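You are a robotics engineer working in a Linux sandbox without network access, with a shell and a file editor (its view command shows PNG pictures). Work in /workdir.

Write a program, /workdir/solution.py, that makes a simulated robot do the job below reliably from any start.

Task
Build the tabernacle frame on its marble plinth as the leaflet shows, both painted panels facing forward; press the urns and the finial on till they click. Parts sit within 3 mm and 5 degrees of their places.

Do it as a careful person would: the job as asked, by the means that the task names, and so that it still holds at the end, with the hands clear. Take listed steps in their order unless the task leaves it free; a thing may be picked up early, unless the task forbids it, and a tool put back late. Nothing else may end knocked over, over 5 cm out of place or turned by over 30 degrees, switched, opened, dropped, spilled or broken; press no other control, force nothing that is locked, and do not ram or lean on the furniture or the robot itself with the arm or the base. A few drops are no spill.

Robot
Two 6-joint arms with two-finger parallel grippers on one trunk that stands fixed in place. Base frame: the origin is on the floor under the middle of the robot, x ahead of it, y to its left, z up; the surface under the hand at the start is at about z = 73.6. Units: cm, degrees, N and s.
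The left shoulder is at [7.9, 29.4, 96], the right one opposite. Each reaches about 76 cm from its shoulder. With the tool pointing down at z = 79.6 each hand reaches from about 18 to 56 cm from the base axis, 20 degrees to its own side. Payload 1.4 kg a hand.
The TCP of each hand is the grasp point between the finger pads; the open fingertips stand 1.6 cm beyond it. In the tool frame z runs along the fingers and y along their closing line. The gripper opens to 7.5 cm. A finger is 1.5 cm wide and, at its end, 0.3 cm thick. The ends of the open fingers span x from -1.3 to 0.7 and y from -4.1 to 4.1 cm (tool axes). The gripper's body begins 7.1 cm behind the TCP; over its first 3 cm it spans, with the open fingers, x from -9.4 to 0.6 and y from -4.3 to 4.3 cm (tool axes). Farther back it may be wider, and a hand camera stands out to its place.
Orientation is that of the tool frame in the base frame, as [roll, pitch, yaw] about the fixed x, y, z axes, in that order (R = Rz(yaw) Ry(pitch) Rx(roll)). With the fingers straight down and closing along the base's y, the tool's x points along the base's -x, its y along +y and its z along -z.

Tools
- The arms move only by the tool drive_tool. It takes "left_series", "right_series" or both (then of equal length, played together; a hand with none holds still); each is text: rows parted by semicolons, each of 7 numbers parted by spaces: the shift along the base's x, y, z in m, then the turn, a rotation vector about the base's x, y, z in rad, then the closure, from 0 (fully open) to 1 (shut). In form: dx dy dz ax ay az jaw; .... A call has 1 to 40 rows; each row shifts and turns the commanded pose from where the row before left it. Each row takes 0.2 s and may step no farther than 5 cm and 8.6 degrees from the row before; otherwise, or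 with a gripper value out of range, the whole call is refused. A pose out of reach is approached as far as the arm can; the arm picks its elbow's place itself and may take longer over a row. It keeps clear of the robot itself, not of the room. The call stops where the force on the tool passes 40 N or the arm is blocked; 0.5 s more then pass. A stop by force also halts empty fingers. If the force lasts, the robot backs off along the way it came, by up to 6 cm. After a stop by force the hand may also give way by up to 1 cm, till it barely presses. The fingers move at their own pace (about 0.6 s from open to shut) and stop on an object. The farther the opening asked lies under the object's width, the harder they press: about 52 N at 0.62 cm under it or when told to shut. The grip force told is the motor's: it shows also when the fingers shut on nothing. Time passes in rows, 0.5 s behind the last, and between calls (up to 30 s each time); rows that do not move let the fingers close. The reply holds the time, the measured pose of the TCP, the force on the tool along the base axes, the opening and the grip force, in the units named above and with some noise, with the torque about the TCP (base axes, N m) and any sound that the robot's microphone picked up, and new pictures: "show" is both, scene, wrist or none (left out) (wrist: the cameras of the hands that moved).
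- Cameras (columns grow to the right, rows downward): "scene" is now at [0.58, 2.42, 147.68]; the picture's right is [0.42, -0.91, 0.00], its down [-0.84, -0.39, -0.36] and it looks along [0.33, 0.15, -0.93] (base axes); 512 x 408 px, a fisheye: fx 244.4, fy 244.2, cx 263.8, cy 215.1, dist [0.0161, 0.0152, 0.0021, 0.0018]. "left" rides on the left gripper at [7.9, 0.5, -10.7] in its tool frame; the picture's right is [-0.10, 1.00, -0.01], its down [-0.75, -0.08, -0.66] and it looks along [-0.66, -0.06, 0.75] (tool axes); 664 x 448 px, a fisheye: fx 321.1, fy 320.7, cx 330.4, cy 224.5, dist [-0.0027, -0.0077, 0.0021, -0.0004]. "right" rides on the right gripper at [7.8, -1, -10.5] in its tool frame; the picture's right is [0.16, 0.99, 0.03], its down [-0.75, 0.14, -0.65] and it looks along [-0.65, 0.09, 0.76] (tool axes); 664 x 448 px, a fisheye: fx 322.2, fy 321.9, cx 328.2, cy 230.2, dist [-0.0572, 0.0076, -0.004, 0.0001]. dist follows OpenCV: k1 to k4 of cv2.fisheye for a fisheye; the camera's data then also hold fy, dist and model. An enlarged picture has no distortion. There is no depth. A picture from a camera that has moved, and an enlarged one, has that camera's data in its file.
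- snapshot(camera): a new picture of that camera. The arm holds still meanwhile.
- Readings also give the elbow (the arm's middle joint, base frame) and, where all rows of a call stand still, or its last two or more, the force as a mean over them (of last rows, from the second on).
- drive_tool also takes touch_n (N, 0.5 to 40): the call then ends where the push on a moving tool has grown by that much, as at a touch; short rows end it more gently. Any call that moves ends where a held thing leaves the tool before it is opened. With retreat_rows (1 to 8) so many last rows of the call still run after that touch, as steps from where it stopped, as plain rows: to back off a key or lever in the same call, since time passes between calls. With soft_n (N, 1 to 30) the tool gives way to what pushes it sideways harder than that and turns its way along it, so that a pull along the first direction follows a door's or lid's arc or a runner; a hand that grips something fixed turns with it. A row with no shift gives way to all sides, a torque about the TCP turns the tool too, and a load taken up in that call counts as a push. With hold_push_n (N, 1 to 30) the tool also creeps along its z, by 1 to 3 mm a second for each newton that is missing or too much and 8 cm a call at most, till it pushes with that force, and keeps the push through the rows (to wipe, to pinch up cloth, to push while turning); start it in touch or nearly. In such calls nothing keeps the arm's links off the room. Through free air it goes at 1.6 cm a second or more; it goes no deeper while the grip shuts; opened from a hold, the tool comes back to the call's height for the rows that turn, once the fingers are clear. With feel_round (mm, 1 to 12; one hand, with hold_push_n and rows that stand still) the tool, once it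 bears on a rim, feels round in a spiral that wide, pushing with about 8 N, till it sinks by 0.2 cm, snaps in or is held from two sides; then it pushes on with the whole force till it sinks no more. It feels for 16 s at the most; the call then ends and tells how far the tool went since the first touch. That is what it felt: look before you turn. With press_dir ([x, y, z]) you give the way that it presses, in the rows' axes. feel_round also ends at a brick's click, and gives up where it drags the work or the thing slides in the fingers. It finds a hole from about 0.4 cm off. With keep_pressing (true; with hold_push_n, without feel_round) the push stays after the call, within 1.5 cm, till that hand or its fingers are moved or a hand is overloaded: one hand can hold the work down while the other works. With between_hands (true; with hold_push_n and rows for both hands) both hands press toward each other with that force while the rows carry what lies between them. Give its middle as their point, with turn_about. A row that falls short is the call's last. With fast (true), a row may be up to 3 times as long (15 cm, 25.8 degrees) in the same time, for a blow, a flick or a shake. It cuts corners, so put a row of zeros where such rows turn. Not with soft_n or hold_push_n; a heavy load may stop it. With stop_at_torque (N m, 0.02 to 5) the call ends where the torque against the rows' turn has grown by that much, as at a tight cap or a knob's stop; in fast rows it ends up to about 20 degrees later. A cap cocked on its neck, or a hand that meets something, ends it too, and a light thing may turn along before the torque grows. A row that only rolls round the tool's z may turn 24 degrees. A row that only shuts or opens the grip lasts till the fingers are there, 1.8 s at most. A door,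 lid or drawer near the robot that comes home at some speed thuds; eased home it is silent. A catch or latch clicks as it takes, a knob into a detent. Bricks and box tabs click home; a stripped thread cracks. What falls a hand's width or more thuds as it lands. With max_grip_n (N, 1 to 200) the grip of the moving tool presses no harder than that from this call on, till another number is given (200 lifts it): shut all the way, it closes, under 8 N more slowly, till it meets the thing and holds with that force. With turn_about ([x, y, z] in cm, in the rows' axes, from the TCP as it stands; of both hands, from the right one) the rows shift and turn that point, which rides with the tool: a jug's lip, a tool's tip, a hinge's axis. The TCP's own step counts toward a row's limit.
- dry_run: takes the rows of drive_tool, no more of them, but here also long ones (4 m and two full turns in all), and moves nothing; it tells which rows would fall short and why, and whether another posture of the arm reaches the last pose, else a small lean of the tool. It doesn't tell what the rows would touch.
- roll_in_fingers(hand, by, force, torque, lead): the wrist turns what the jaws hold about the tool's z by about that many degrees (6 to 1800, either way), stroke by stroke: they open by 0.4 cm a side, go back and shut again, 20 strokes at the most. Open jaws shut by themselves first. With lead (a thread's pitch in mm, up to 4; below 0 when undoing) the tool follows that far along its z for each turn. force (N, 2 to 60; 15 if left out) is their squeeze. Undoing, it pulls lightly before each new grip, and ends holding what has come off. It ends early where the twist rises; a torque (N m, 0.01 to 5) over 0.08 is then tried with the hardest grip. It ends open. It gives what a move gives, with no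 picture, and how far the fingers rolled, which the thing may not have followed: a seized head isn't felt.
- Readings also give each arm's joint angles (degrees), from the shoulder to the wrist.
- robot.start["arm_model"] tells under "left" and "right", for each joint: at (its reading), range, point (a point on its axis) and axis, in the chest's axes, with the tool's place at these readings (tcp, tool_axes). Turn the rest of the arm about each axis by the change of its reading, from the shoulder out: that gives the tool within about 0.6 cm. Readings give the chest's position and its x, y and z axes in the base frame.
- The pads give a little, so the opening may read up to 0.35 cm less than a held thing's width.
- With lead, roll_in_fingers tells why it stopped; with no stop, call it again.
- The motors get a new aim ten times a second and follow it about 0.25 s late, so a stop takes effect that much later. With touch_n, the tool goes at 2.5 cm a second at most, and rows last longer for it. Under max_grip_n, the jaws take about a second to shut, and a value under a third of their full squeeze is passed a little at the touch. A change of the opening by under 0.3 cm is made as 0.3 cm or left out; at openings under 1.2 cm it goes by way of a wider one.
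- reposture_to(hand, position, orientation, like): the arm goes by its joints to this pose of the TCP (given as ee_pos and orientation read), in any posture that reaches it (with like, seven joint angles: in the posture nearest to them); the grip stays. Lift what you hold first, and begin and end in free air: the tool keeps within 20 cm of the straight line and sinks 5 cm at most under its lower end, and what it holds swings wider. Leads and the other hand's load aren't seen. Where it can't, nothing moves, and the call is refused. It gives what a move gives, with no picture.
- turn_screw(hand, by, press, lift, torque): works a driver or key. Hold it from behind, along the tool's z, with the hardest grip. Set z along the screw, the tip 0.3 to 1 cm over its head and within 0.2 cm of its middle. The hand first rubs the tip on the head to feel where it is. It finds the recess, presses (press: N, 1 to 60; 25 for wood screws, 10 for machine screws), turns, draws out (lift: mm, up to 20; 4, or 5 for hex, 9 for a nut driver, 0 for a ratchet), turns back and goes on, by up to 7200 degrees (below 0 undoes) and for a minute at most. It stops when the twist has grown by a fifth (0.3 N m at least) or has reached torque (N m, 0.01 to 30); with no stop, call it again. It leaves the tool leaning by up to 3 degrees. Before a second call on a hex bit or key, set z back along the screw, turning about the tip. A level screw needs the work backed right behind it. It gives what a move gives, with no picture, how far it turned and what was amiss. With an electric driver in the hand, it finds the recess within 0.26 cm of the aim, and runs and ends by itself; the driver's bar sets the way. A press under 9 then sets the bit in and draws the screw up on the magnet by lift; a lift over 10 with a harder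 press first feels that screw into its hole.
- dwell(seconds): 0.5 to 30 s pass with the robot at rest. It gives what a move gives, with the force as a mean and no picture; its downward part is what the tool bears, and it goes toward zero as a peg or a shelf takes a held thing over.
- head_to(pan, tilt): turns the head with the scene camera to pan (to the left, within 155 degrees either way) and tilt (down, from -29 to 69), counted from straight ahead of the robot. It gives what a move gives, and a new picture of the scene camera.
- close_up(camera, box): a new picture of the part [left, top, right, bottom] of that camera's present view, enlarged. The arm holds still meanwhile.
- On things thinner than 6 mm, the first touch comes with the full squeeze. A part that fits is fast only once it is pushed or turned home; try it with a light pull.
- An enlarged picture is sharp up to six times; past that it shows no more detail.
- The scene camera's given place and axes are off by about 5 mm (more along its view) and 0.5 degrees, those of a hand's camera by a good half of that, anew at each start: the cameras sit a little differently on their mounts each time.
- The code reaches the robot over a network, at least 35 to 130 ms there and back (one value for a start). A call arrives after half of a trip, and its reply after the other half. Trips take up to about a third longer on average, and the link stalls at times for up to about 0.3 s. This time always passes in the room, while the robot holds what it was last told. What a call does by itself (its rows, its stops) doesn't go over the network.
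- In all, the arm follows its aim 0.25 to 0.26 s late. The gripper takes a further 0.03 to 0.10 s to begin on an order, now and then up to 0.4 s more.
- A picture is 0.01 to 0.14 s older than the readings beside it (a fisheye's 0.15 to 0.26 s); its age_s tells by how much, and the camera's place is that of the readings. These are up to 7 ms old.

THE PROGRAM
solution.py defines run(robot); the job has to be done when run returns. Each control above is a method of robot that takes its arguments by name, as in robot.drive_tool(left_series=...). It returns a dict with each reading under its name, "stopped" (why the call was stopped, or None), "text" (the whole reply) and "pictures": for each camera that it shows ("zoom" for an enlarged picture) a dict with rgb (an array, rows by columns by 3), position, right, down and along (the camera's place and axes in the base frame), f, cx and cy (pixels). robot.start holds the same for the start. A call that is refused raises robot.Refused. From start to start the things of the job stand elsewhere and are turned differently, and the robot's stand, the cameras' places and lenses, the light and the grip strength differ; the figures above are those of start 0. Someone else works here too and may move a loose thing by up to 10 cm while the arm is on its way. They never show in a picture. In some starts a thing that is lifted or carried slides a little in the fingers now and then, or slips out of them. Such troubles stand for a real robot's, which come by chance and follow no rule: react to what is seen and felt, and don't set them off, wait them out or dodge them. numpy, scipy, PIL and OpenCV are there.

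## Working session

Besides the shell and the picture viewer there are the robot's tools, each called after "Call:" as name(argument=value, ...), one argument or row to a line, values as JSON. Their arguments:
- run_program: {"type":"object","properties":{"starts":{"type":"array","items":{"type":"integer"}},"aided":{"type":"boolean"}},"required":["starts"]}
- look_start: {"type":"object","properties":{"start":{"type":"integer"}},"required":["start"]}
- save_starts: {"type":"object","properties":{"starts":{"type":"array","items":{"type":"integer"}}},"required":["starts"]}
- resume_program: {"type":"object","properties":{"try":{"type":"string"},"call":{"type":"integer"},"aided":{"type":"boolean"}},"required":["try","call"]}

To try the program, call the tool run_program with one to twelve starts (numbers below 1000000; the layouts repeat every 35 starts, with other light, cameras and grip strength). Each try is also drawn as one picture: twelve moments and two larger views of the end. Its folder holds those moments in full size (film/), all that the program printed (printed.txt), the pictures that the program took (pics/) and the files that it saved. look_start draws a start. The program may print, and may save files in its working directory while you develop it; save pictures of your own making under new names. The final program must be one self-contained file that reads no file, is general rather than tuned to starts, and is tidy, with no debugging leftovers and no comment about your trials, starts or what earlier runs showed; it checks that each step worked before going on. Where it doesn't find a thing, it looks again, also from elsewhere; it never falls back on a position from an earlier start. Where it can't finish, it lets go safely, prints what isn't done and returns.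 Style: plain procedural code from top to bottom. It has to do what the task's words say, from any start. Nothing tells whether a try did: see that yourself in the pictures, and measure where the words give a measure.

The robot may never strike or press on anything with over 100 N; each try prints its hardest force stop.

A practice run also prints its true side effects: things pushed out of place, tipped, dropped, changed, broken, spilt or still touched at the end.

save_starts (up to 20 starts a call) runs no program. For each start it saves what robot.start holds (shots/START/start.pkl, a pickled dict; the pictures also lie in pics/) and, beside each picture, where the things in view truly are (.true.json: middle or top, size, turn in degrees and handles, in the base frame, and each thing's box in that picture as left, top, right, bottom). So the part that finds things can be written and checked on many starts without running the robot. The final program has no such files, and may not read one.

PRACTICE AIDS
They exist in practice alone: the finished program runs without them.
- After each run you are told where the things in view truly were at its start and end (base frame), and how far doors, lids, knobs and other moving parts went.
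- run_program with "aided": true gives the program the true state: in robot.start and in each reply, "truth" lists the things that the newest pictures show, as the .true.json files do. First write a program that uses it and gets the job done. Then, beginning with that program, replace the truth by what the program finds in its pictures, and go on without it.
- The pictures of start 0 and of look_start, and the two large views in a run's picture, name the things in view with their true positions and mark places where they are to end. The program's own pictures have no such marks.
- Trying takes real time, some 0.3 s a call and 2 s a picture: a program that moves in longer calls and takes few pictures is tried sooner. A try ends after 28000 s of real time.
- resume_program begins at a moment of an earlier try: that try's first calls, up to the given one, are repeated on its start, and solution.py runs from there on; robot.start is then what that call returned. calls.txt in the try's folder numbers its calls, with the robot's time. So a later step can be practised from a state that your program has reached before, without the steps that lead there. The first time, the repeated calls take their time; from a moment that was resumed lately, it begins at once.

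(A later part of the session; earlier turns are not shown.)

```bash
cd /workdir && cat src/50_find.py src/60_arm.py src/62_body.py
```

```text
# ---------------------------------------------------------------- finding things

HUES = {GOLD: (76, 32), BLUE: (250, 28), RED: (30, 22), MARBLE: (186, 30), SKY: (220, 50)}
GOOD_MATCH = 0.5


def find_mat(world, view, level):
    """Find the mat by its pale border, taking it to lie at that height, and the table's end on its right."""
    ridges = np.minimum(cv2.morphologyEx(view['tones'] @ np.float32([1.5, 0, 1]), cv2.MORPH_TOPHAT, np.ones((15, 15))), 0.15)
    step = 0.3
    lines = np.arange(-85, 85, step), np.arange(-55, 55, step)
    grid = np.dstack(np.meshgrid(*lines, [0]))
    tried = []
    for yaw in np.arange(-115, -65, 0.7):
        frame = shift([52, 0, level]) @ turn(yaw * Z)
        seen = sample(ridges, project(view, moved(frame, grid)))
        sums = [seen.sum(k) for k in range(2)]
        sums = [row - np.convolve(row, np.ones(15) / 15, 'same') for row in sums]
        for scale in np.arange(0.86, 1.1, 0.0025):
            apart = np.round((MAT_SIZE - MAT_BORDER) * scale / step).astype(int)
            pairs = [np.sqrt(np.maximum(row[n:], 0) * np.maximum(row[:-n], 0)) for row, n in zip(sums, apart)]
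            middle = [line[pair.argmax()] + n * step / 2 for line, pair, n in zip(lines, pairs, apart)]
            tried.append((sum(map(np.max, pairs)), scale, frame @ shift([*middle, 0])))
    _, world['scale'], at = best(tried)
    mat = world['mat'] = {'pose': at, 'shape': shape(mat_pieces()[0], world['scale'])}
    fit([view], [mat], [], [freedom([mat], at[:3, 3], 1, [0.5, 0.5, 1])], (0.6, 0.5, 0.4, 0.3, 0.2, 0.15, 0.1, 0.1, 0.05))
    levelling = turn(np.degrees(np.cross(mat['pose'][:3, 2], Z)), eye_of(view))
    for item in (mat, view['camera']):
        item['pose'] = levelling @ item['pose']
    across = MAT_SIZE[0] / 2 + np.arange(1, 30, 0.5)
    strip = np.dstack(np.meshgrid(across, np.arange(-22, 22), [-MAT_THICKNESS])) * world['scale']
    hues = np.median(sample(view['tones'], project(view, moved(mat['pose'], strip))), 0)[:, 1:]
    world['wall'] = across[np.append(length(hues[:-1] - hues[0]) > 0.1, True).argmax()]
    furnish(world)
    return agreement([view], [mat], world['fixtures'])[0] > 0.4


def paint_maps(world, view):
    """For each paint, how much each pixel looks like it; the mat's grey is the reference."""
    if 'paints' not in view:
        pixels = np.dstack(np.meshgrid(*(np.arange(1.5, n, 4) for n in view['size'])))
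        points = on_level(view, pixels, world['mat']['pose'][2, 3])
        outside, hues = beyond_mat(world, points).max(-1), sample(view['tones'], pixels)[..., 1:]

        def bare(where):
            some = slice(None, None, where.sum() // 2000 + 1)
            return hues[where][some][visible(view, points[where][some], blockers(world))]

        on_mat, on_table = bare(outside < -2), bare((outside > -0.5) & (outside < 3))
        if len(on_mat) > 100:
            view['camera']['grey'][:] = np.median(on_mat, 0)
        grey = view['camera']['grey']
        off_mat = cv2.resize(outside.astype(np.float32), view['size']) > -1
        maps = []
        for direction, width in map(np.radians, HUES.values()):
            axes = np.float32([[np.cos(direction), np.sin(direction)], [-np.sin(direction), np.cos(direction)]])
            along, across = np.moveaxis((view['tones'][..., 1:] - grey) @ axes.T, -1, 0)
            table_tint = np.percentile((on_table - grey) @ axes[0], 90) if len(on_table) > 50 else 0.3 * axes[0, 1]
            least = np.where(off_mat, np.float32(np.clip(table_tint + 0.04, 0.05, 0.42)), np.float32(0.05))
            maps.append(np.clip((along - least) / 0.08, 0, 1)
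                        * np.clip((along * float(np.tan(width)) - np.abs(across)) / 0.05 + 0.5, 0, 1))
        view['paints'] = maps
    return view['paints']


def painted(maps, pixels, paints):
    """The maps' values at the pixels, each in its own paint."""
    values = np.zeros(pixels.shape[:-1], np.float32)
    for paint in set(paints):
        values[..., paints == paint] = sample(maps[paint], pixels[..., paints == paint, :])
    return values


def main_paint(form):
    return int(form['skin'][0, 6])


def fringe(view, points, ways_out):
    """Points just outside an outline."""
    apart = 0.15 + 3 * length(points - eye_of(view)) / view['focal'][0]
    return (points + apart[:, None] * ways_out)[length(ways_out) > 0.5]


def likeness(world, views, thing, others):
    """From 0 to 1: how well the views bear out a thing's pose, by its edges and paints."""
    things, inside, around = others + [thing], [], []
    for view in views:
        maps = paint_maps(world, view)
        points, paints = seen_skin(view, thing, things)
        inside.append(painted(maps, project(view, points), paints))
        points, _, _, ways_out = seen_contour(view, thing, things)
        beside = on_level(view, project(view, fringe(view, points, ways_out)), world['mat']['pose'][2, 3] + 0.05)
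        around.append(sample(maps[main_paint(thing['shape'])], project(view, beside[visible(view, beside, things)])))
    inside, around = np.concatenate(inside), np.concatenate(around)
    matched, shown = agreement(views, [thing], things)
    filled, spilt = (inside.sum() + 0.5) / (len(inside) + 1), around.sum() / (len(around) + 5)
    return matched * shown / (shown + 3) * np.sqrt(filled) * (1 - spilt)


def blobs(world, view, known, near=None, reach=0):
    """Patches of paint that the known things leave unexplained, and maps that count for and against each paint."""
    maps, step = paint_maps(world, view), 3
    some = np.max([m[1::step, 1::step] for m in maps], 0) > 0.5
    pixels = np.argwhere(some)[:, ::-1] * step + 1
    points = on_level(view, pixels, world['mat']['pose'][2, 3] - MAT_THICKNESS)
    explained = np.zeros(some.shape, np.uint8)
    explained[some] = ~in_frame(view, pixels) | hidden(eye_of(view), points, without(known, world['mat']), view['balls'])
    explained = cv2.dilate(explained, np.ones((3, 3)))
    wanted = beyond_mat(world, points).max(1) < 10
    some[some] = wanted if near is None else wanted & (length(np.cross(near - eye_of(view), sight_lines(view, pixels))) < reach)
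    labels, count = ndimage.label(ndimage.binary_fill_holes(ndimage.binary_opening(some & (explained == 0), np.ones((2, 2)))))
    cells = np.argwhere(labels)
    patches = [cells[labels[labels > 0] == k, ::-1] * step - 0.5 for k in range(1, count)]
    weight = 1 - cv2.resize(explained.astype(np.float32), view['size'])
    return patches, [(2 * m - 1) * weight for m in maps]


def on_edge(world, place):
    return -0.6 < beyond_mat(world, place).max() < 1.8


def stances(world, kind, rests, place):
    """For each way of resting at a place, the orientations through a full turn."""
    form, mat = world['shapes'][kind], world['mat']['pose']
    side = beyond_mat(world, place).argmax()
    outward = mat[:3, side] * np.sign((place - mat[:3, 3]) @ mat[:3, side])
    for rest, tilt in itertools.product(rests, (0, 15, 30) if on_edge(world, place) else (0,)):
        folds = FOLDS[kind] if abs(turn(rest)[2, 2]) > 0.99 else 1
        radius = length(moved(turn(rest), form['corners'] - form['middle'])[:, :2]).max()
        yaws = np.linspace(0, 360 / folds, int(8 * radius / folds) + 2, endpoint=False) if folds else [0]
        yield [(turn(tilt * np.cross(Z, outward)) @ turn(yaw * Z) @ turn(rest))[:3, :3] for yaw in yaws]


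def resting_freedom(world, thing):
    middle = middle_of(thing)
    if moved(thing['pose'], thing['shape']['corners'])[:, 2].min() > world['mat']['pose'][2, 3] + 0.8:
        return freedom([thing], middle, 0.2, 3)
    if on_edge(world, middle):
        return freedom([thing], middle, [0.7, 0.7, 0.1], [5, 5, 12])
    return freedom([thing], middle, [0.7, 0.7, 0.003], [0.01, 0.01, 12])


def proposals(world, view, kind, rests, patch, votes):
    """The few poses in which a kind of part would best cover a patch."""
    form, level, centre = world['shapes'][kind], world['mat']['pose'][2, 3], patch.mean(0)
    shifts = (patch - centre)[np.random.default_rng(0).permutation(len(patch))[:700], None]
    open_view, found = dict(view, balls=np.zeros((0, 4))), []
    for turns in stances(world, kind, rests, on_level(view, centre, level + 0.8)):
        ring = []
        for axes in turns:
            height = level - ((form['corners'] - form['middle']) @ axes[2]).min()
            thing = {'shape': form, 'pose': pose(axes, on_level(view, centre, height) - axes @ form['middle'])}
            points, paints = seen_skin(open_view, thing, [])
            rims, _, _, ways_out = contour(thing, eye_of(view))
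            beside = fringe(view, rims, ways_out)
            beside = beside[~hidden(eye_of(view), 2 * beside - eye_of(view), [thing], open_view['balls'])]
            some = np.random.default_rng(0).permutation(len(points))[:60]
            scores = (painted(votes, project(view, points[some]) + shifts, paints[some]).sum(1) / max(len(some), 10)
                      - 0.6 * sample(votes[main_paint(form)], project(view, beside[::len(beside) // 40 + 1]) + shifts).mean(1))
            ring.append((scores.max(), axes, centre + shifts[scores.argmax(), 0], height))
        found += [entry for k, entry in enumerate(ring) if entry[0] >= max(ring[k - 1][0], ring[(k + 1) % len(ring)][0], 0.45)]
    for _, axes, pixel, height in sorted(found, key=lambda entry: -entry[0])[:2 + len(rests) + len(found) // 4]:
        thing = {'kind': kind, 'shape': form}
        for _ in range(2):
            thing['pose'] = settled(world, form, axes, on_level(view, pixel, height))
            height = middle_of(thing)[2]
        yield thing


def best_match(world, views, kinds, known, patch, votes, any_rest):
    """The part, of these kinds, that explains a patch of the first view best."""
    view, matches = views[0], [{'score': 0}]
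    far = length(on_level(view, patch.mean(0), world['mat']['pose'][2, 3]) - eye_of(view))
    for kind in kinds:
        form = world['shapes'][kind]
        area = (sample(votes[main_paint(form)], patch) > 0).sum() * (3 * far / view['focal'][0]) ** 2
        if area > 0.2 * form['size'].max() * min(form['size'][:2]):
            for thing in proposals(world, view, kind, RESTS[kind][:None if any_rest else 1], patch, votes):
                for reach in (6, 0.9) if main_paint(form) == MARBLE else (0.9,):
                    slide_into_line(view, [thing], known, reach, np.linspace(-1, 1, 7) * min(90 / form['size'].max(), 24))
                fit(views, [thing], known + [thing], [resting_freedom(world, thing)], (0.1, 0.3, 0.25, 0.15, 0.07, 0.04))
                matches.append(dict(thing, score=likeness(world, views, thing, known)))
    return max(matches, key=lambda match: match['score'])


def missing_kinds(world):
    return [kind for kind, count in COUNT.items() if sum(part['kind'] == kind for part in world['parts']) < count]


def find_parts(world, view):
    """Add to the world what the view shows of the missing parts, the surest and likeliest first."""
    any_rest = False
    while missing_kinds(world):
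        count, (patches, votes) = len(world['parts']), blobs(world, view, blockers(world))
        matches = [best_match(world, [view], missing_kinds(world), blockers(world), patch, votes, any_rest)
                   for patch in patches]
        matches = sorted((m for m in matches if m['score'] > GOOD_MATCH), key=lambda match: -match['score'])
        for match in matches:
            apart = gaps(table(middle_of(match), 0), world['parts'], 1)[0] > 0
            if apart and match['score'] > matches[0]['score'] - 0.2 and match['kind'] in missing_kinds(world):
                world['parts'].append(match)
        if len(world['parts']) == count:
            if any_rest:
                return
            any_rest = True

# ---------------------------------------------------------------- arms
# An arm's true pose differs from its readings. The model of that difference has 22 numbers:
# shift and turn of the foot, six joint offsets, four sags, shift and turn of the camera's mount.
# What the latest picture shows beyond that model is the trim, which holds till the arm travels on.

ERROR_SPREAD = np.repeat([2.5, 1.5, 3.0, 0.4, 0.3, 0.4], [3, 3, 6, 4, 3, 3])
STIFFNESS = np.repeat([122, 17.5], 3)  # N cm per degree
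FULL_OPENING = 7.5


def make_arm(start, name):
    model = start['arm_model'][name]
    real = length(np.array(model['axis'])) > 0.5
    point, axis, at = (np.array(model[key])[real] for key in ('point', 'axis', 'at'))
    tool_axes = np.array(model['tool_axes'])
    upper, fore = point[2] - point[1], point[3] - point[2]
    drop = point[4] - point[3] - dot(point[4] - point[3], axis[4]) * axis[4]
    arm = {'name': name, 'side': np.sign(axis[0][2]), 'limits': np.array(model['range'])[real],
           'foot': np.array([*point[0][:2], point[1][2]]) + start['chest position'],
           'links': [length((point[1] - point[0])[:2]), length(upper), length(fore), length(drop)],
           'crook': at[2] - angle(upper, fore), 'tip': tool_axes @ (model['tcp'] - point[3] - drop),
           'errors': np.zeros(22), 'trim': np.eye(4), 'sightings': [], 'held': None, 'opening': FULL_OPENING,
           'grey': np.zeros(2, np.float32)}
    read_arm(arm, start)
    arm['aim'] = arm['read']
    arm['mount'] = inverse(arm['read']) @ camera_pose(start['pictures'][name])
    return arm


def read_arm(arm, reply):
    name = arm['name']
    axes = Rotation.from_euler('xyz', reply[name + '_orientation'], degrees=True).as_matrix()
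    arm['read'] = pose(axes, reply[name + '_ee_pos'])
    arm['joints'] = solve_joints(arm, arm['read'])[0]
    arm['width'] = reply[name + '_grip_width']
    arm['force'] = np.array(reply.get(name + '_mean force', reply[name + '_wrist_force']))
    carry_along(arm)


def carry_along(arm):
    if arm['held']:
        arm['held']['pose'] = tool_pose(arm) @ arm['held']['in_hand']


def hinge(offset, axis, degrees):
    """Poses that shift and then turn about a coordinate axis, one for each angle."""
    matrix = np.tile(shift(offset), np.shape(degrees) + (1, 1))
    i, j = (axis + 1) % 3, (axis + 2) % 3
    matrix[..., i, i] = matrix[..., j, j] = np.cos(np.radians(degrees))
    matrix[..., j, i] = np.sin(np.radians(degrees))
    matrix[..., i, j] = -matrix[..., j, i]
    return matrix


def link_poses(arm, joints):
    """Poses of the six links and of the tool, as the readings would give them."""
    (out, upper, fore, drop), side, q = arm['links'], arm['side'], np.moveaxis(joints, -1, 0)
    steps = [hinge(arm['foot'], 2, side * q[0]), hinge(out * X, 1, q[1]), hinge(upper * Z, 1, q[2] - arm['crook']),
             hinge(fore * Z, 1, q[3] + arm['crook']), hinge(drop * Z, 0, side * (q[4] - 90)),
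             hinge(0 * Z, 2, side * q[5]), shift(arm['tip'])]
    return list(itertools.accumulate(steps, np.matmul))


def solve_joints(arm, tools):
    """Joint angles at which the readings give these tool poses, and the cosine of the elbow's bend."""
    (out, upper, fore, drop), side = arm['links'], arm['side']
    x, z = tools[..., :3, 0], tools[..., :3, 2]
    wrist = tools[..., :3, 3] - tools[..., :3, :3] @ arm['tip'] - arm['foot']
    radial = unit(wrist * [1, 1, 0])
    swing = np.arcsin(np.clip(dot(z, np.cross(Z, radial)), -1, 1))
    pitch = np.pi - np.arctan2(dot(z, radial), -z[..., 2])
    far, high = dot(wrist, radial) - out - drop * np.sin(pitch), wrist[..., 2] - drop * np.cos(pitch)
    stretch = (far ** 2 + high ** 2 - upper ** 2 - fore ** 2) / (2 * upper * fore)
    bend = np.arccos(np.clip(stretch, -1, 1))
    shoulder = np.arctan2(far, high) - np.arctan2(fore * np.sin(bend), upper + fore * np.cos(bend))
    elbow = bend + np.radians(arm['crook'])
    unrolled = radial * np.cos(pitch)[..., None] - Z * np.sin(pitch)[..., None]
    roll = np.arctan2(dot(np.cross(unrolled, x), z), dot(unrolled, x))
    joints = [side * np.radians(heading(radial)), shoulder, elbow, pitch - shoulder - elbow,
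              np.pi / 2 - side * swing, side * roll]
    return np.degrees(np.stack(joints, -1)), stretch


def joint_errors(arm, joints, errors):
    links = link_poses(arm, joints)
    weight = links[5][..., :3, 3] + 4 * links[5][..., :3, 2]
    wrong = np.zeros(np.shape(joints)) + errors[6:12]
    for k, axis, lever in ((1, 1, 30), (2, 1, 30), (3, 1, 12), (4, 0, 12)):
        torque = np.cross(weight - links[k][..., :3, 3], -Z)
        wrong[..., k] += errors[11 + k] * dot(torque, links[k][..., :3, axis]) / lever
    return wrong


def foot_error(arm, errors):
    return arm['trim'] @ shift(errors[:3]) @ turn(errors[3:6], arm['foot'])


def true_links(arm, joints, errors=None):
    errors = arm['errors'] if errors is None else errors
    foot = foot_error(arm, errors)
    return [foot @ link for link in link_poses(arm, joints + joint_errors(arm, joints, errors))]


def true_mount(arm, errors=None):
    errors = arm['errors'] if errors is None else errors
    return arm['mount'] @ shift(errors[16:19]) @ turn(errors[19:22])


def tool_pose(arm):
    return true_links(arm, arm['joints'])[-1]


def joints_for(arm, tools):
    """Joint readings that truly put the tool at these poses, and the degrees left to the nearest limit."""
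    joints, stretch = solve_joints(arm, inverse(foot_error(arm, arm['errors'])) @ tools)
    joints = joints - joint_errors(arm, joints - arm['errors'][6:12], arm['errors'])
    room = np.minimum(joints - arm['limits'][:, 0], arm['limits'][:, 1] - joints).min(-1)
    room = np.minimum(room, joints[..., 2] - arm['crook'] - 8)
    return joints, np.where(stretch < 1, room, -90)


def overdrive(arm, joints, points):
    """Degrees by which the joints' command must lead for each newton that presses down at a point of the hand."""
    torques = [dot(np.cross(points - link[..., :3, 3], -Z), link[..., :3, axis]) * (1 if axis == 1 else arm['side'])
               for link, axis in zip(true_links(arm, joints), (2, 1, 1, 1, 0, 2))]
    return np.stack(torques, -1) / STIFFNESS


def misfits(arm, errors, sightings):
    """How far the model's camera poses lie from those that the pictures gave, in units of their noise."""
    seen, joints, weights = (np.array([s[key] for s in sightings]) for key in ('pose', 'joints', 'weight'))
    model = true_links(arm, joints, errors)[-1] @ true_mount(arm, errors)
    turns = Rotation.from_matrix(seen[:, :3, :3] @ model[:, :3, :3].transpose(0, 2, 1)).as_rotvec()
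    misses = np.einsum('nij,nj->ni', weights, np.hstack([seen[:, :3, 3] - model[:, :3, 3], turns]))
    return np.append(misses / (1 + dot(misses, misses)[:, None] / 16) ** 0.3, errors / ERROR_SPREAD)


def calibrate(arm):
    arm['trim'] = np.eye(4)
    arm['errors'] = least_squares(lambda errors: misfits(arm, errors, arm['sightings']), arm['errors'],
                                  x_scale=ERROR_SPREAD, ftol=1e-3).x

# ---------------------------------------------------------------- clearance
# The arms are covered with balls (x, y, z, radius); the fingers' balls are tight, the others generous.

def beads(a, b, radius, count):
    return table(np.linspace(a, b, count), radius)


def finger_balls():
    rows = []
    for z in (1.52, 1.25, 0.85, 0.35, -0.3, -1.1, -2, -3.2, -4.6, -6):
        low, high, thick = (np.interp(z, FINGER_SECTIONS[:, 0], column) for column in FINGER_SECTIONS.T[1:])
        rows.append(beads((low + thick / 2, thick / 2, z), (high - thick / 2, thick / 2, z), thick / 2, 4))
    return np.vstack(rows)


# Along a finger: z, its range in x, and its thickness.
FINGER_SECTIONS = np.array([(-6, -9.2, 1.1, 3), (-4.8, -8.5, 1.1, 3), (-3.4, -4.4, 1, 2.9), (-2, -3.2, 0.95, 2),
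                            (0, -1.6, 0.75, 1.1), (1.7, -0.55, 0.55, 0.3)])
FINGER_SHAPES = {side: shape([piece([np.array([(x, side * y, z) for z, low, high, thick in FINGER_SECTIONS
                                               for x in (low, high) for y in (0, thick)])])]) for side in ENDS}
FINGER = finger_balls()
PALM = np.vstack([beads((-8.2, y, -8), (-0.6, y, -8), 2.1, 4) for y in (-3.6, -1.2, 1.2, 3.6)]
                 + [beads((-7.4, 0, -11.5), (-4.4, 0, -11.5), 3.7, 2)])
LINK_BALLS = [beads(-5 * Z, 0 * Z, 5.5, 2), beads(4 * Z, 26.4 * Z, 5.2, 6), beads((-5.8, 0, 1.4), 25.2 * Z, 4.4, 7),
              np.vstack([beads((-3, 0, 3.5), (-7.5, 0, 7.4), 4, 3)]), beads(-Z, 2 * Z, 3.9, 2)]


def placed_balls(poses, balls):
    centres = balls[:, :3] @ np.swapaxes(poses[..., :3, :3], -1, -2) + poses[..., None, :3, 3]
    return np.concatenate([centres, np.broadcast_to(balls[:, 3:], centres.shape[:-1] + (1,))], -1)


def hand_balls(arm, opening):
    finger = FINGER + [0, opening / 2, 0, 0]
    camera = moved(arm['mount'], -1.0 * Z)
    return np.vstack([finger, finger * [1, -1, 1, 1], PALM, beads((0, 0, -11.3), camera, 1.1, 6), [[*camera, 2.5]]])


def arm_balls(arm, joints, opening):
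    links = true_links(arm, joints)
    return np.concatenate([placed_balls(link, balls) for link, balls in zip(links, LINK_BALLS)]
                          + [placed_balls(links[-1], hand_balls(arm, opening))], -2)


def gaps(balls, things, most):
    """Each ball's distance from the nearest of the things, or the given most if that is less."""
    centres, radii = np.ascontiguousarray(balls.reshape(-1, 4)[:, :3].T), balls[..., 3].ravel()
    found = np.full(len(radii), float(most))
    low, high = centres - radii - most, centres + radii + most
    for thing in things:
        form, corners = thing['shape'], moved(thing['pose'], thing['shape']['corners'])
        overlap = (low < corners.max(0)[:, None]) & (high > corners.min(0)[:, None])
        near = np.flatnonzero(overlap[0] & overlap[1] & overlap[2])
        local = thing['pose'][:3, :3].T @ (centres[:, near] - thing['pose'][:3, 3:])
        for planes, box in zip(form['planes'], form['boxes'][..., None]) if len(near) else ():
            apart = np.sqrt((np.maximum(np.maximum(box[0] - local, local - box[1]), 0) ** 2).sum(0))
            nearer = np.flatnonzero(apart - radii[near] < found[near])
            by_planes = (planes[:, :3] @ local[:, nearer] + planes[:, 3:]).max(0)
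            apart = np.where(by_planes > 0, np.maximum(by_planes, apart[nearer]), by_planes)
            found[near[nearer]] = np.minimum(found[near[nearer]], apart - radii[near[nearer]])
    return found.reshape(balls.shape[:-1])


def ball_gaps(balls, others, most):
    flat = balls.reshape(-1, 4)
    apart, nearest = cKDTree(others[:, :3]).query(flat[:, :3], distance_upper_bound=most + 11)
    return np.minimum(apart - np.append(others[:, 3], 0)[nearest] - flat[:, 3], most).reshape(balls.shape[:-1])
```

```bash
cd /workdir && cat src/65_move.py src/70_look.py
```

```text
# ---------------------------------------------------------------- moving

PARKED = np.array([16.0, -35, 75, 50, 90, 0])
CM_PER_DEGREE = np.array([0.8, 0.8, 0.7, 0.4, 0.3, 0.2])


class Setback(Exception):
    """A step did not work; the message says why."""


def other_arm(world, arm):
    return without(world['arms'], arm)[0]


def present_balls(arm):
    return arm_balls(arm, arm['joints'], arm['width'])


def robot_balls(world):
    return np.vstack([present_balls(arm) for arm in world['arms']])


def obstacles(world, *ignored):
    return without(blockers(world) + world['room'], *ignored)


def arm_gaps(arm, balls, things, most):
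    """The distance of each ball beyond the shoulder from the things; the camera's also from its own arm."""
    found = gaps(balls[:, 3:], things, most)
    to_camera = length(balls[:, :15, :3] - balls[:, -1:, :3]) - balls[:, :15, 3] - balls[:, -1:, 3]
    found[:, -1] = np.minimum(found[:, -1], to_camera.min(1))
    return found


def clearance(world, arm, joints, most):
    held = arm['held']
    balls = arm_balls(arm, joints, max(arm['width'], arm['opening']))
    if held:
        points = np.vstack([held['shape']['edges'][::5, :3], held['shape']['skin'][::13, :3]])
        load = placed_balls(true_links(arm, joints)[-1] @ held['in_hand'], table(points, 0.1))
        balls = np.concatenate([balls[:, :-1], load, balls[:, -1:]], 1)
    return np.minimum(arm_gaps(arm, balls, obstacles(world, held), most).min(1),
                      ball_gaps(balls, present_balls(other_arm(world, arm)), most + 2).min(1) - 2)


def waypoints(world, arm, ends, count, scatter):
    """Joint angles that a path might pass: straight back and up from its ends, and at random around it."""
    tools, chance = true_links(arm, ends)[-1], world['chance']
    retreats = np.vstack([at for far in (3, 7, 13) for at in (tools @ shift(-far * Z), shift(far * Z) @ tools)])
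    scattered = ends[0] + np.clip(chance.uniform(-0.3, 1.3, (count, 1)), 0, 1) * (ends[1] - ends[0])
    scattered += chance.normal(size=(count, 6)) * chance.uniform(0.1, 1, (count, 1)) * scatter / np.sqrt(CM_PER_DEGREE)
    joints = np.clip(np.vstack([joints_for(arm, retreats)[0], scattered]),
                     np.maximum(arm['limits'][:, 0] + 4, [-90, -90, arm['crook'] + 12, -90, 25, -180]),
                     np.minimum(arm['limits'][:, 1] - 4, [120, 120, 170, 90, 155, 180]))
    return joints[wrist_reach(arm, joints) > 7]


def shortest_path(world, arm, nodes, free):
    """A way from the first node to the second that is free throughout and keeps the hand low."""
    heights = link_poses(arm, nodes)[-1][:, 2, 3] - world['mat']['pose'][2, 3]
    apart = cdist(nodes * CM_PER_DEGREE, nodes * CM_PER_DEGREE)
    costs, checked = (apart + 5) * (1 + np.add.outer(heights, heights) / 100), set()
    for _ in range(len(nodes)):
        total, before = dijkstra(costs, indices=0, return_predecessors=True)
        if np.isinf(total[1]):
            break
        route = [1]
        while route[0]:
            route.insert(0, before[route[0]])
        for a, b in (pair for pair in zip(route, route[1:]) if pair not in checked):
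            if not free(np.linspace(nodes[a], nodes[b], int(apart[a, b] / 1.2) + 3)).all():
                costs[a, b] = costs[b, a] = 0
                break
            checked.add((a, b))
        else:
            return list(nodes[route])
    return None


def plan_path(world, arm, goal, wanted):
    """Joint angles that lead to the goal, with the wanted margin to everything or as much of it as can be had."""
    ends = np.array([arm['joints'], goal])
    at_ends = clearance(world, arm, ends, wanted + 1) - 0.15
    for count, scatter, margin in ((150, 10, wanted), (300, 18, 0.6 * wanted), (500, 25, 0.4)):

        def free(joints):
            needed = (at_ends + margin / 15 * cdist(joints * CM_PER_DEGREE, ends * CM_PER_DEGREE)).min(1)
            return clearance(world, arm, joints, margin + 0.1) >= np.minimum(needed, margin)

        nodes = waypoints(world, arm, ends, count, scatter)
        path = shortest_path(world, arm, np.vstack([ends, nodes[free(nodes)]]), free)
        if path:
            return path
    raise Setback('no clear way for the %s arm' % arm['name'])


def wrist_reach(arm, joints):
    links = link_poses(arm, joints)
    return dot(links[4][..., :3, 3] - arm['foot'], links[0][..., :3, 0])


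def drive(world, arm, readings, touching=False, **options):
    """Command the arm so that, unhindered, it would give these readings.

    The arm's aim is the reading that its command stands for; after a move in free air that is the actual one.
    """
    jaw = 1 - arm['opening'] / FULL_OPENING
    rows = [' '.join('%.6f' % v for v in [*(b - a)[:3, 3] / 100, *np.radians(turn_between(a, b)), jaw])
            for a, b in zip([arm['aim'], *readings], readings)]
    for first in range(0, len(rows), 40):
        reply = world['robot'].drive_tool(**{arm['name'] + '_series': '; '.join(rows[first:first + 40])}, **options)
        for each in world['arms']:
            read_arm(each, reply)
        arm['aim'] = readings[-1] if touching and not reply['stopped'] else arm['read']
        if arm['held'] and re.search('heard:.*(snap|click)', reply['text']):
            arm['held']['clicked'] = True
        if reply['stopped']:
            raise Setback('the %s arm was %s' % (arm['name'], reply['stopped']))


def eased(readings_at, stride):
    """Readings along a way given as a function of 0 to 1, with a gentle start and end."""
    rough = readings_at(np.linspace(0, 1, 9))
    rows = 8 * max(max(length(b[:3, 3] - a[:3, 3]) / stride, length(turn_between(a, b)) / 7) for a, b in zip(rough, rough[1:]))
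    share = np.linspace(0, 1, int(1.5 * rows) + 3)[1:]
    return list(readings_at(share * share * (3 - 2 * share)))


def follow(world, arm, path):
    readings = [reading for a, b in zip(path, path[1:]) for reading in
                eased(lambda share: link_poses(arm, a + share[:, None] * (b - a))[-1], 3 if arm['held'] else 4.4)]
    drive(world, arm, readings + readings[-1:])


def travel(world, arm, goal, margin=1.5):
    arm['trim'] = np.eye(4)
    if np.abs(goal - arm['joints']).max() > 1.5:
        follow(world, arm, plan_path(world, arm, goal, margin))


def travel_to(world, arm, tool, margin=1.5):
    arm['trim'] = np.eye(4)
    travel(world, arm, joints_for(arm, tool)[0], margin)


def park(world, arm):
    if np.abs(PARKED - arm['joints']).max() > 6:
        travel(world, arm, PARKED, 2.5)


def readings_for(arm, tools):
    joints, room = joints_for(arm, np.array([tool_pose(arm), *tools]))
    if room[1:].min() < min(room[0], 0) - 2:
        raise Setback('the %s arm cannot reach that far' % arm['name'])
    return link_poses(arm, joints[1:] + arm['joints'] - joints[0])[-1]


def glide(world, arm, tool, stride=1.5, touching=False):
    """Move the tool on a straight line."""
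    start, end = arm['aim'], readings_for(arm, [tool])[0]
    offset, twist = (end - start)[:3, 3], turn_between(start, end)
    readings = eased(lambda share: [shift(s * offset) @ turn(s * twist, start[:3, 3]) @ start for s in share], stride)
    drive(world, arm, readings + [end, end], touching)


def home_in(world, arm, tool, within):
    """Go to a nearby pose, and make up for what the joints' friction leaves."""
    for _ in range(5):
        glide(world, arm, tool)
        if length((tool - tool_pose(arm))[:3, 3]) < within:
            break


def swirl(world, arm, tool, rise, touching=False):
    """Close in on a pose in a narrowing spiral, which leaves the joints in the middle of their play."""
    offsets = np.linspace(1, 0, 13)[:, None] * (0.5 * np.resize(compass(4), (13, 3)) + rise * Z)
    drive(world, arm, readings_for(arm, [shift(offset) @ tool for offset in [rise * Z, *offsets, 0 * Z]]), touching)


def set_opening(world, arm, opening, **options):
    arm['opening'] = float(np.clip(opening, 0, FULL_OPENING))
    drive(world, arm, [arm['aim']] * 3, **options)

# ---------------------------------------------------------------- looking

DOWN = turn(180 * Y)
ATTITUDES = np.array([turn(-tilt * Y) @ turn(swing * X) @ DOWN @ turn(roll * Z) for tilt in range(-15, 91, 15)
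                      for swing in range(-50, 51, 25) for roll in range(-100, 101, 25)])


def enlarged(world, name, view, points, least=20):
    """A picture of the square that holds these points in a camera's view."""
    pixels = project(view, points)
    half = min(max(np.ptp(pixels, axis=0).max() / 2, least), view['size'].min() / 2 - 1)
    centre = np.clip((pixels.min(0) + pixels.max(0)) / 2, half, view['size'] - half)
    box = [int(v) for v in (*(centre - half), *(centre + half))]
    return world['robot'].close_up(camera=name, box=box)['pictures']['zoom']


def survey(world, level):
    """The whole work top, in enlarged pictures of the scene camera."""
    spots = [(30, y) for y in (58, 29, 4, -20, -45)] + [(66, y) for y in (56, 23, -8, -40)]
    tiles = [enlarged(world, 'scene', world['overview'], [(*spot, level)], 55) for spot in spots]
    return make_view(mosaic(tiles), world['scene'], robot_balls(world))


def landmarks(world, *ignored):
    return without(world['parts'] + [world['mat']], *ignored, *(arm['held'] for arm in world['arms']))


def locate_hand(world, arm, picture, ignored=()):
    """Find where a hand's camera truly was, from the known things in its picture, and learn from that."""
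    arm['trim'] = np.eye(4)
    joints = solve_joints(arm, camera_pose(picture) @ inverse(arm['mount']))[0]
    expected = true_links(arm, joints)[-1] @ true_mount(arm)
    camera = {'pose': expected, 'grey': arm['grey']}
    view, own_balls = make_view(picture, camera), arm_balls(arm, joints, arm['width'])
    targets, things = landmarks(world, *ignored), blockers(world)
    doubt = max(1.2 * 0.6 ** len(arm['sightings']), 0.2)

    def follow_camera():
        view['balls'] = np.vstack([placed_balls(camera['pose'] @ inverse(expected), own_balls),
                                   present_balls(other_arm(world, arm))])

    follow_camera()
    for degrees in (9 * doubt, 3 * doubt) if doubt > 0.2 else ():
        swing_into_line(view, targets, things, degrees)
        follow_camera()
    free = freedom([camera], eye_of(view), 1.5 * doubt, 3 * doubt)
    spreads = np.geomspace(1.5 * doubt, 0.05, 10 if doubt > 0.2 else 6)
    certainty = inverse(fit([view], targets, things, [free], spreads)) - 0.999 * np.eye(6)
    view['matched'], shown = agreement([view], targets, things)
    if view['matched'] > 0.55 and shown > 100:
        noise = free['basis'] @ inverse(certainty) @ free['basis'].T * 4 + np.diag(np.repeat([0.04, 0.0015], 3) ** 2)
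        arm['sightings'].append({'pose': camera['pose'], 'joints': joints, 'weight': inverse(np.linalg.cholesky(noise))})
        calibrate(arm)
    else:
        camera['pose'] = expected
    follow_camera()
    return view


def look(world, arm, ignored=()):
    """A view from a hand; afterwards the hand's pose agrees with it."""
    picture = world['robot'].snapshot(camera=arm['name'])['pictures'][arm['name']]
    view = locate_hand(world, arm, picture, ignored)
    arm['read'] = camera_pose(picture) @ inverse(arm['mount'])
    arm['joints'] = solve_joints(arm, arm['read'])[0]
    trim_to(arm, view['camera'])
    return view


def trim_to(arm, camera):
    arm['trim'] = camera['pose'] @ inverse(tool_pose(arm) @ true_mount(arm)) @ arm['trim']
    carry_along(arm)


def viewpoint(world, arm, points, distances, cost, margin=2.0, ignored=()):
    """The cheapest joint angles from which the hand's camera shows the points, with that cost."""
    centre, mount = points.mean(0), true_mount(arm)
    tools = shift(centre) @ turn(heading(centre - arm['foot']) * Z) @ ATTITUDES
    tools = np.vstack([tools @ shift(-moved(mount, far * unit(Z - 0.3 * Y))) for far in distances])
    joints, room = joints_for(arm, tools)
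    usable = (room > 8) & (wrist_reach(arm, joints) > 10)
    joints, eyes = joints[usable], (tools[usable] @ mount)[:, :3, 3]
    costs, found = cost(joints, eyes), [(np.inf, None)]
    for k in np.argsort(costs):
        if costs[k] > found[-1][0]:
            break
        balls = np.vstack([arm_balls(arm, joints[k], arm['width']), present_balls(other_arm(world, arm))])
        total = costs[k] + 10 * hidden(eyes[k], points, without(blockers(world), *ignored), balls).mean()
        if total < found[-1][0] and clearance(world, arm, joints[[k]], margin + 1) > margin:
            found.append((total, joints[k]))
    return found[-1]


def learn_arm(world, arm):
    """Look at the parts from several unlike postures, to learn how the arm differs from its readings."""
    for _ in range(12):
        if len(arm['sightings']) >= 7:
            return
        middles = np.array([middle_of(part) for part in world['parts']])
        known = np.array([s['joints'] for s in arm['sightings']] + [arm['joints']])
        step = 45 + 20 * len(arm['sightings'])

        def novelty(joints, eyes):
            return np.abs(cdist(joints * [2, 1, 1, 1, 1, 0.6], known * [2, 1, 1, 1, 1, 0.6]).min(1) - step) / 10

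        spots = moved(world['mat']['pose'], [(x, -10, 3) for x in (-28, -10, 10, 28)])
        spots = [spot for spot in spots if (length(middles - spot) < 22).sum() > 2]
        cost, joints = min((viewpoint(world, arm, spot[None], (26, 33, 40), novelty, 3.5) for spot in spots),
                           key=lambda entry: entry[0])
        if joints is None:
            break
        travel(world, arm, joints, 3.5)
        look(world, arm)
    raise Setback('the %s hand cannot find its bearings' % arm['name'])


def learn_scale(world):
    """The pictures leave the size of the world open; the arms' known lengths settle it."""
    eye = world['scene']['pose'][:3, 3]

    def misses(values):
        grown = [[dict(s, pose=shift(values[0] * (s['pose'][:3, 3] - eye)) @ s['pose']) for s in arm['sightings']]
                 for arm in world['arms']]
        return np.concatenate([values[:1] / 0.02, *map(misfits, world['arms'], values[1:].reshape(2, -1), grown)])

    for arm in world['arms']:
        arm['trim'] = np.eye(4)
    guess = np.concatenate([[0], *(arm['errors'] for arm in world['arms'])])
    rescale(world, 1 + least_squares(misses, guess, x_scale='jac', ftol=1e-4).x[0])
    for arm in world['arms']:
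        calibrate(arm)
```

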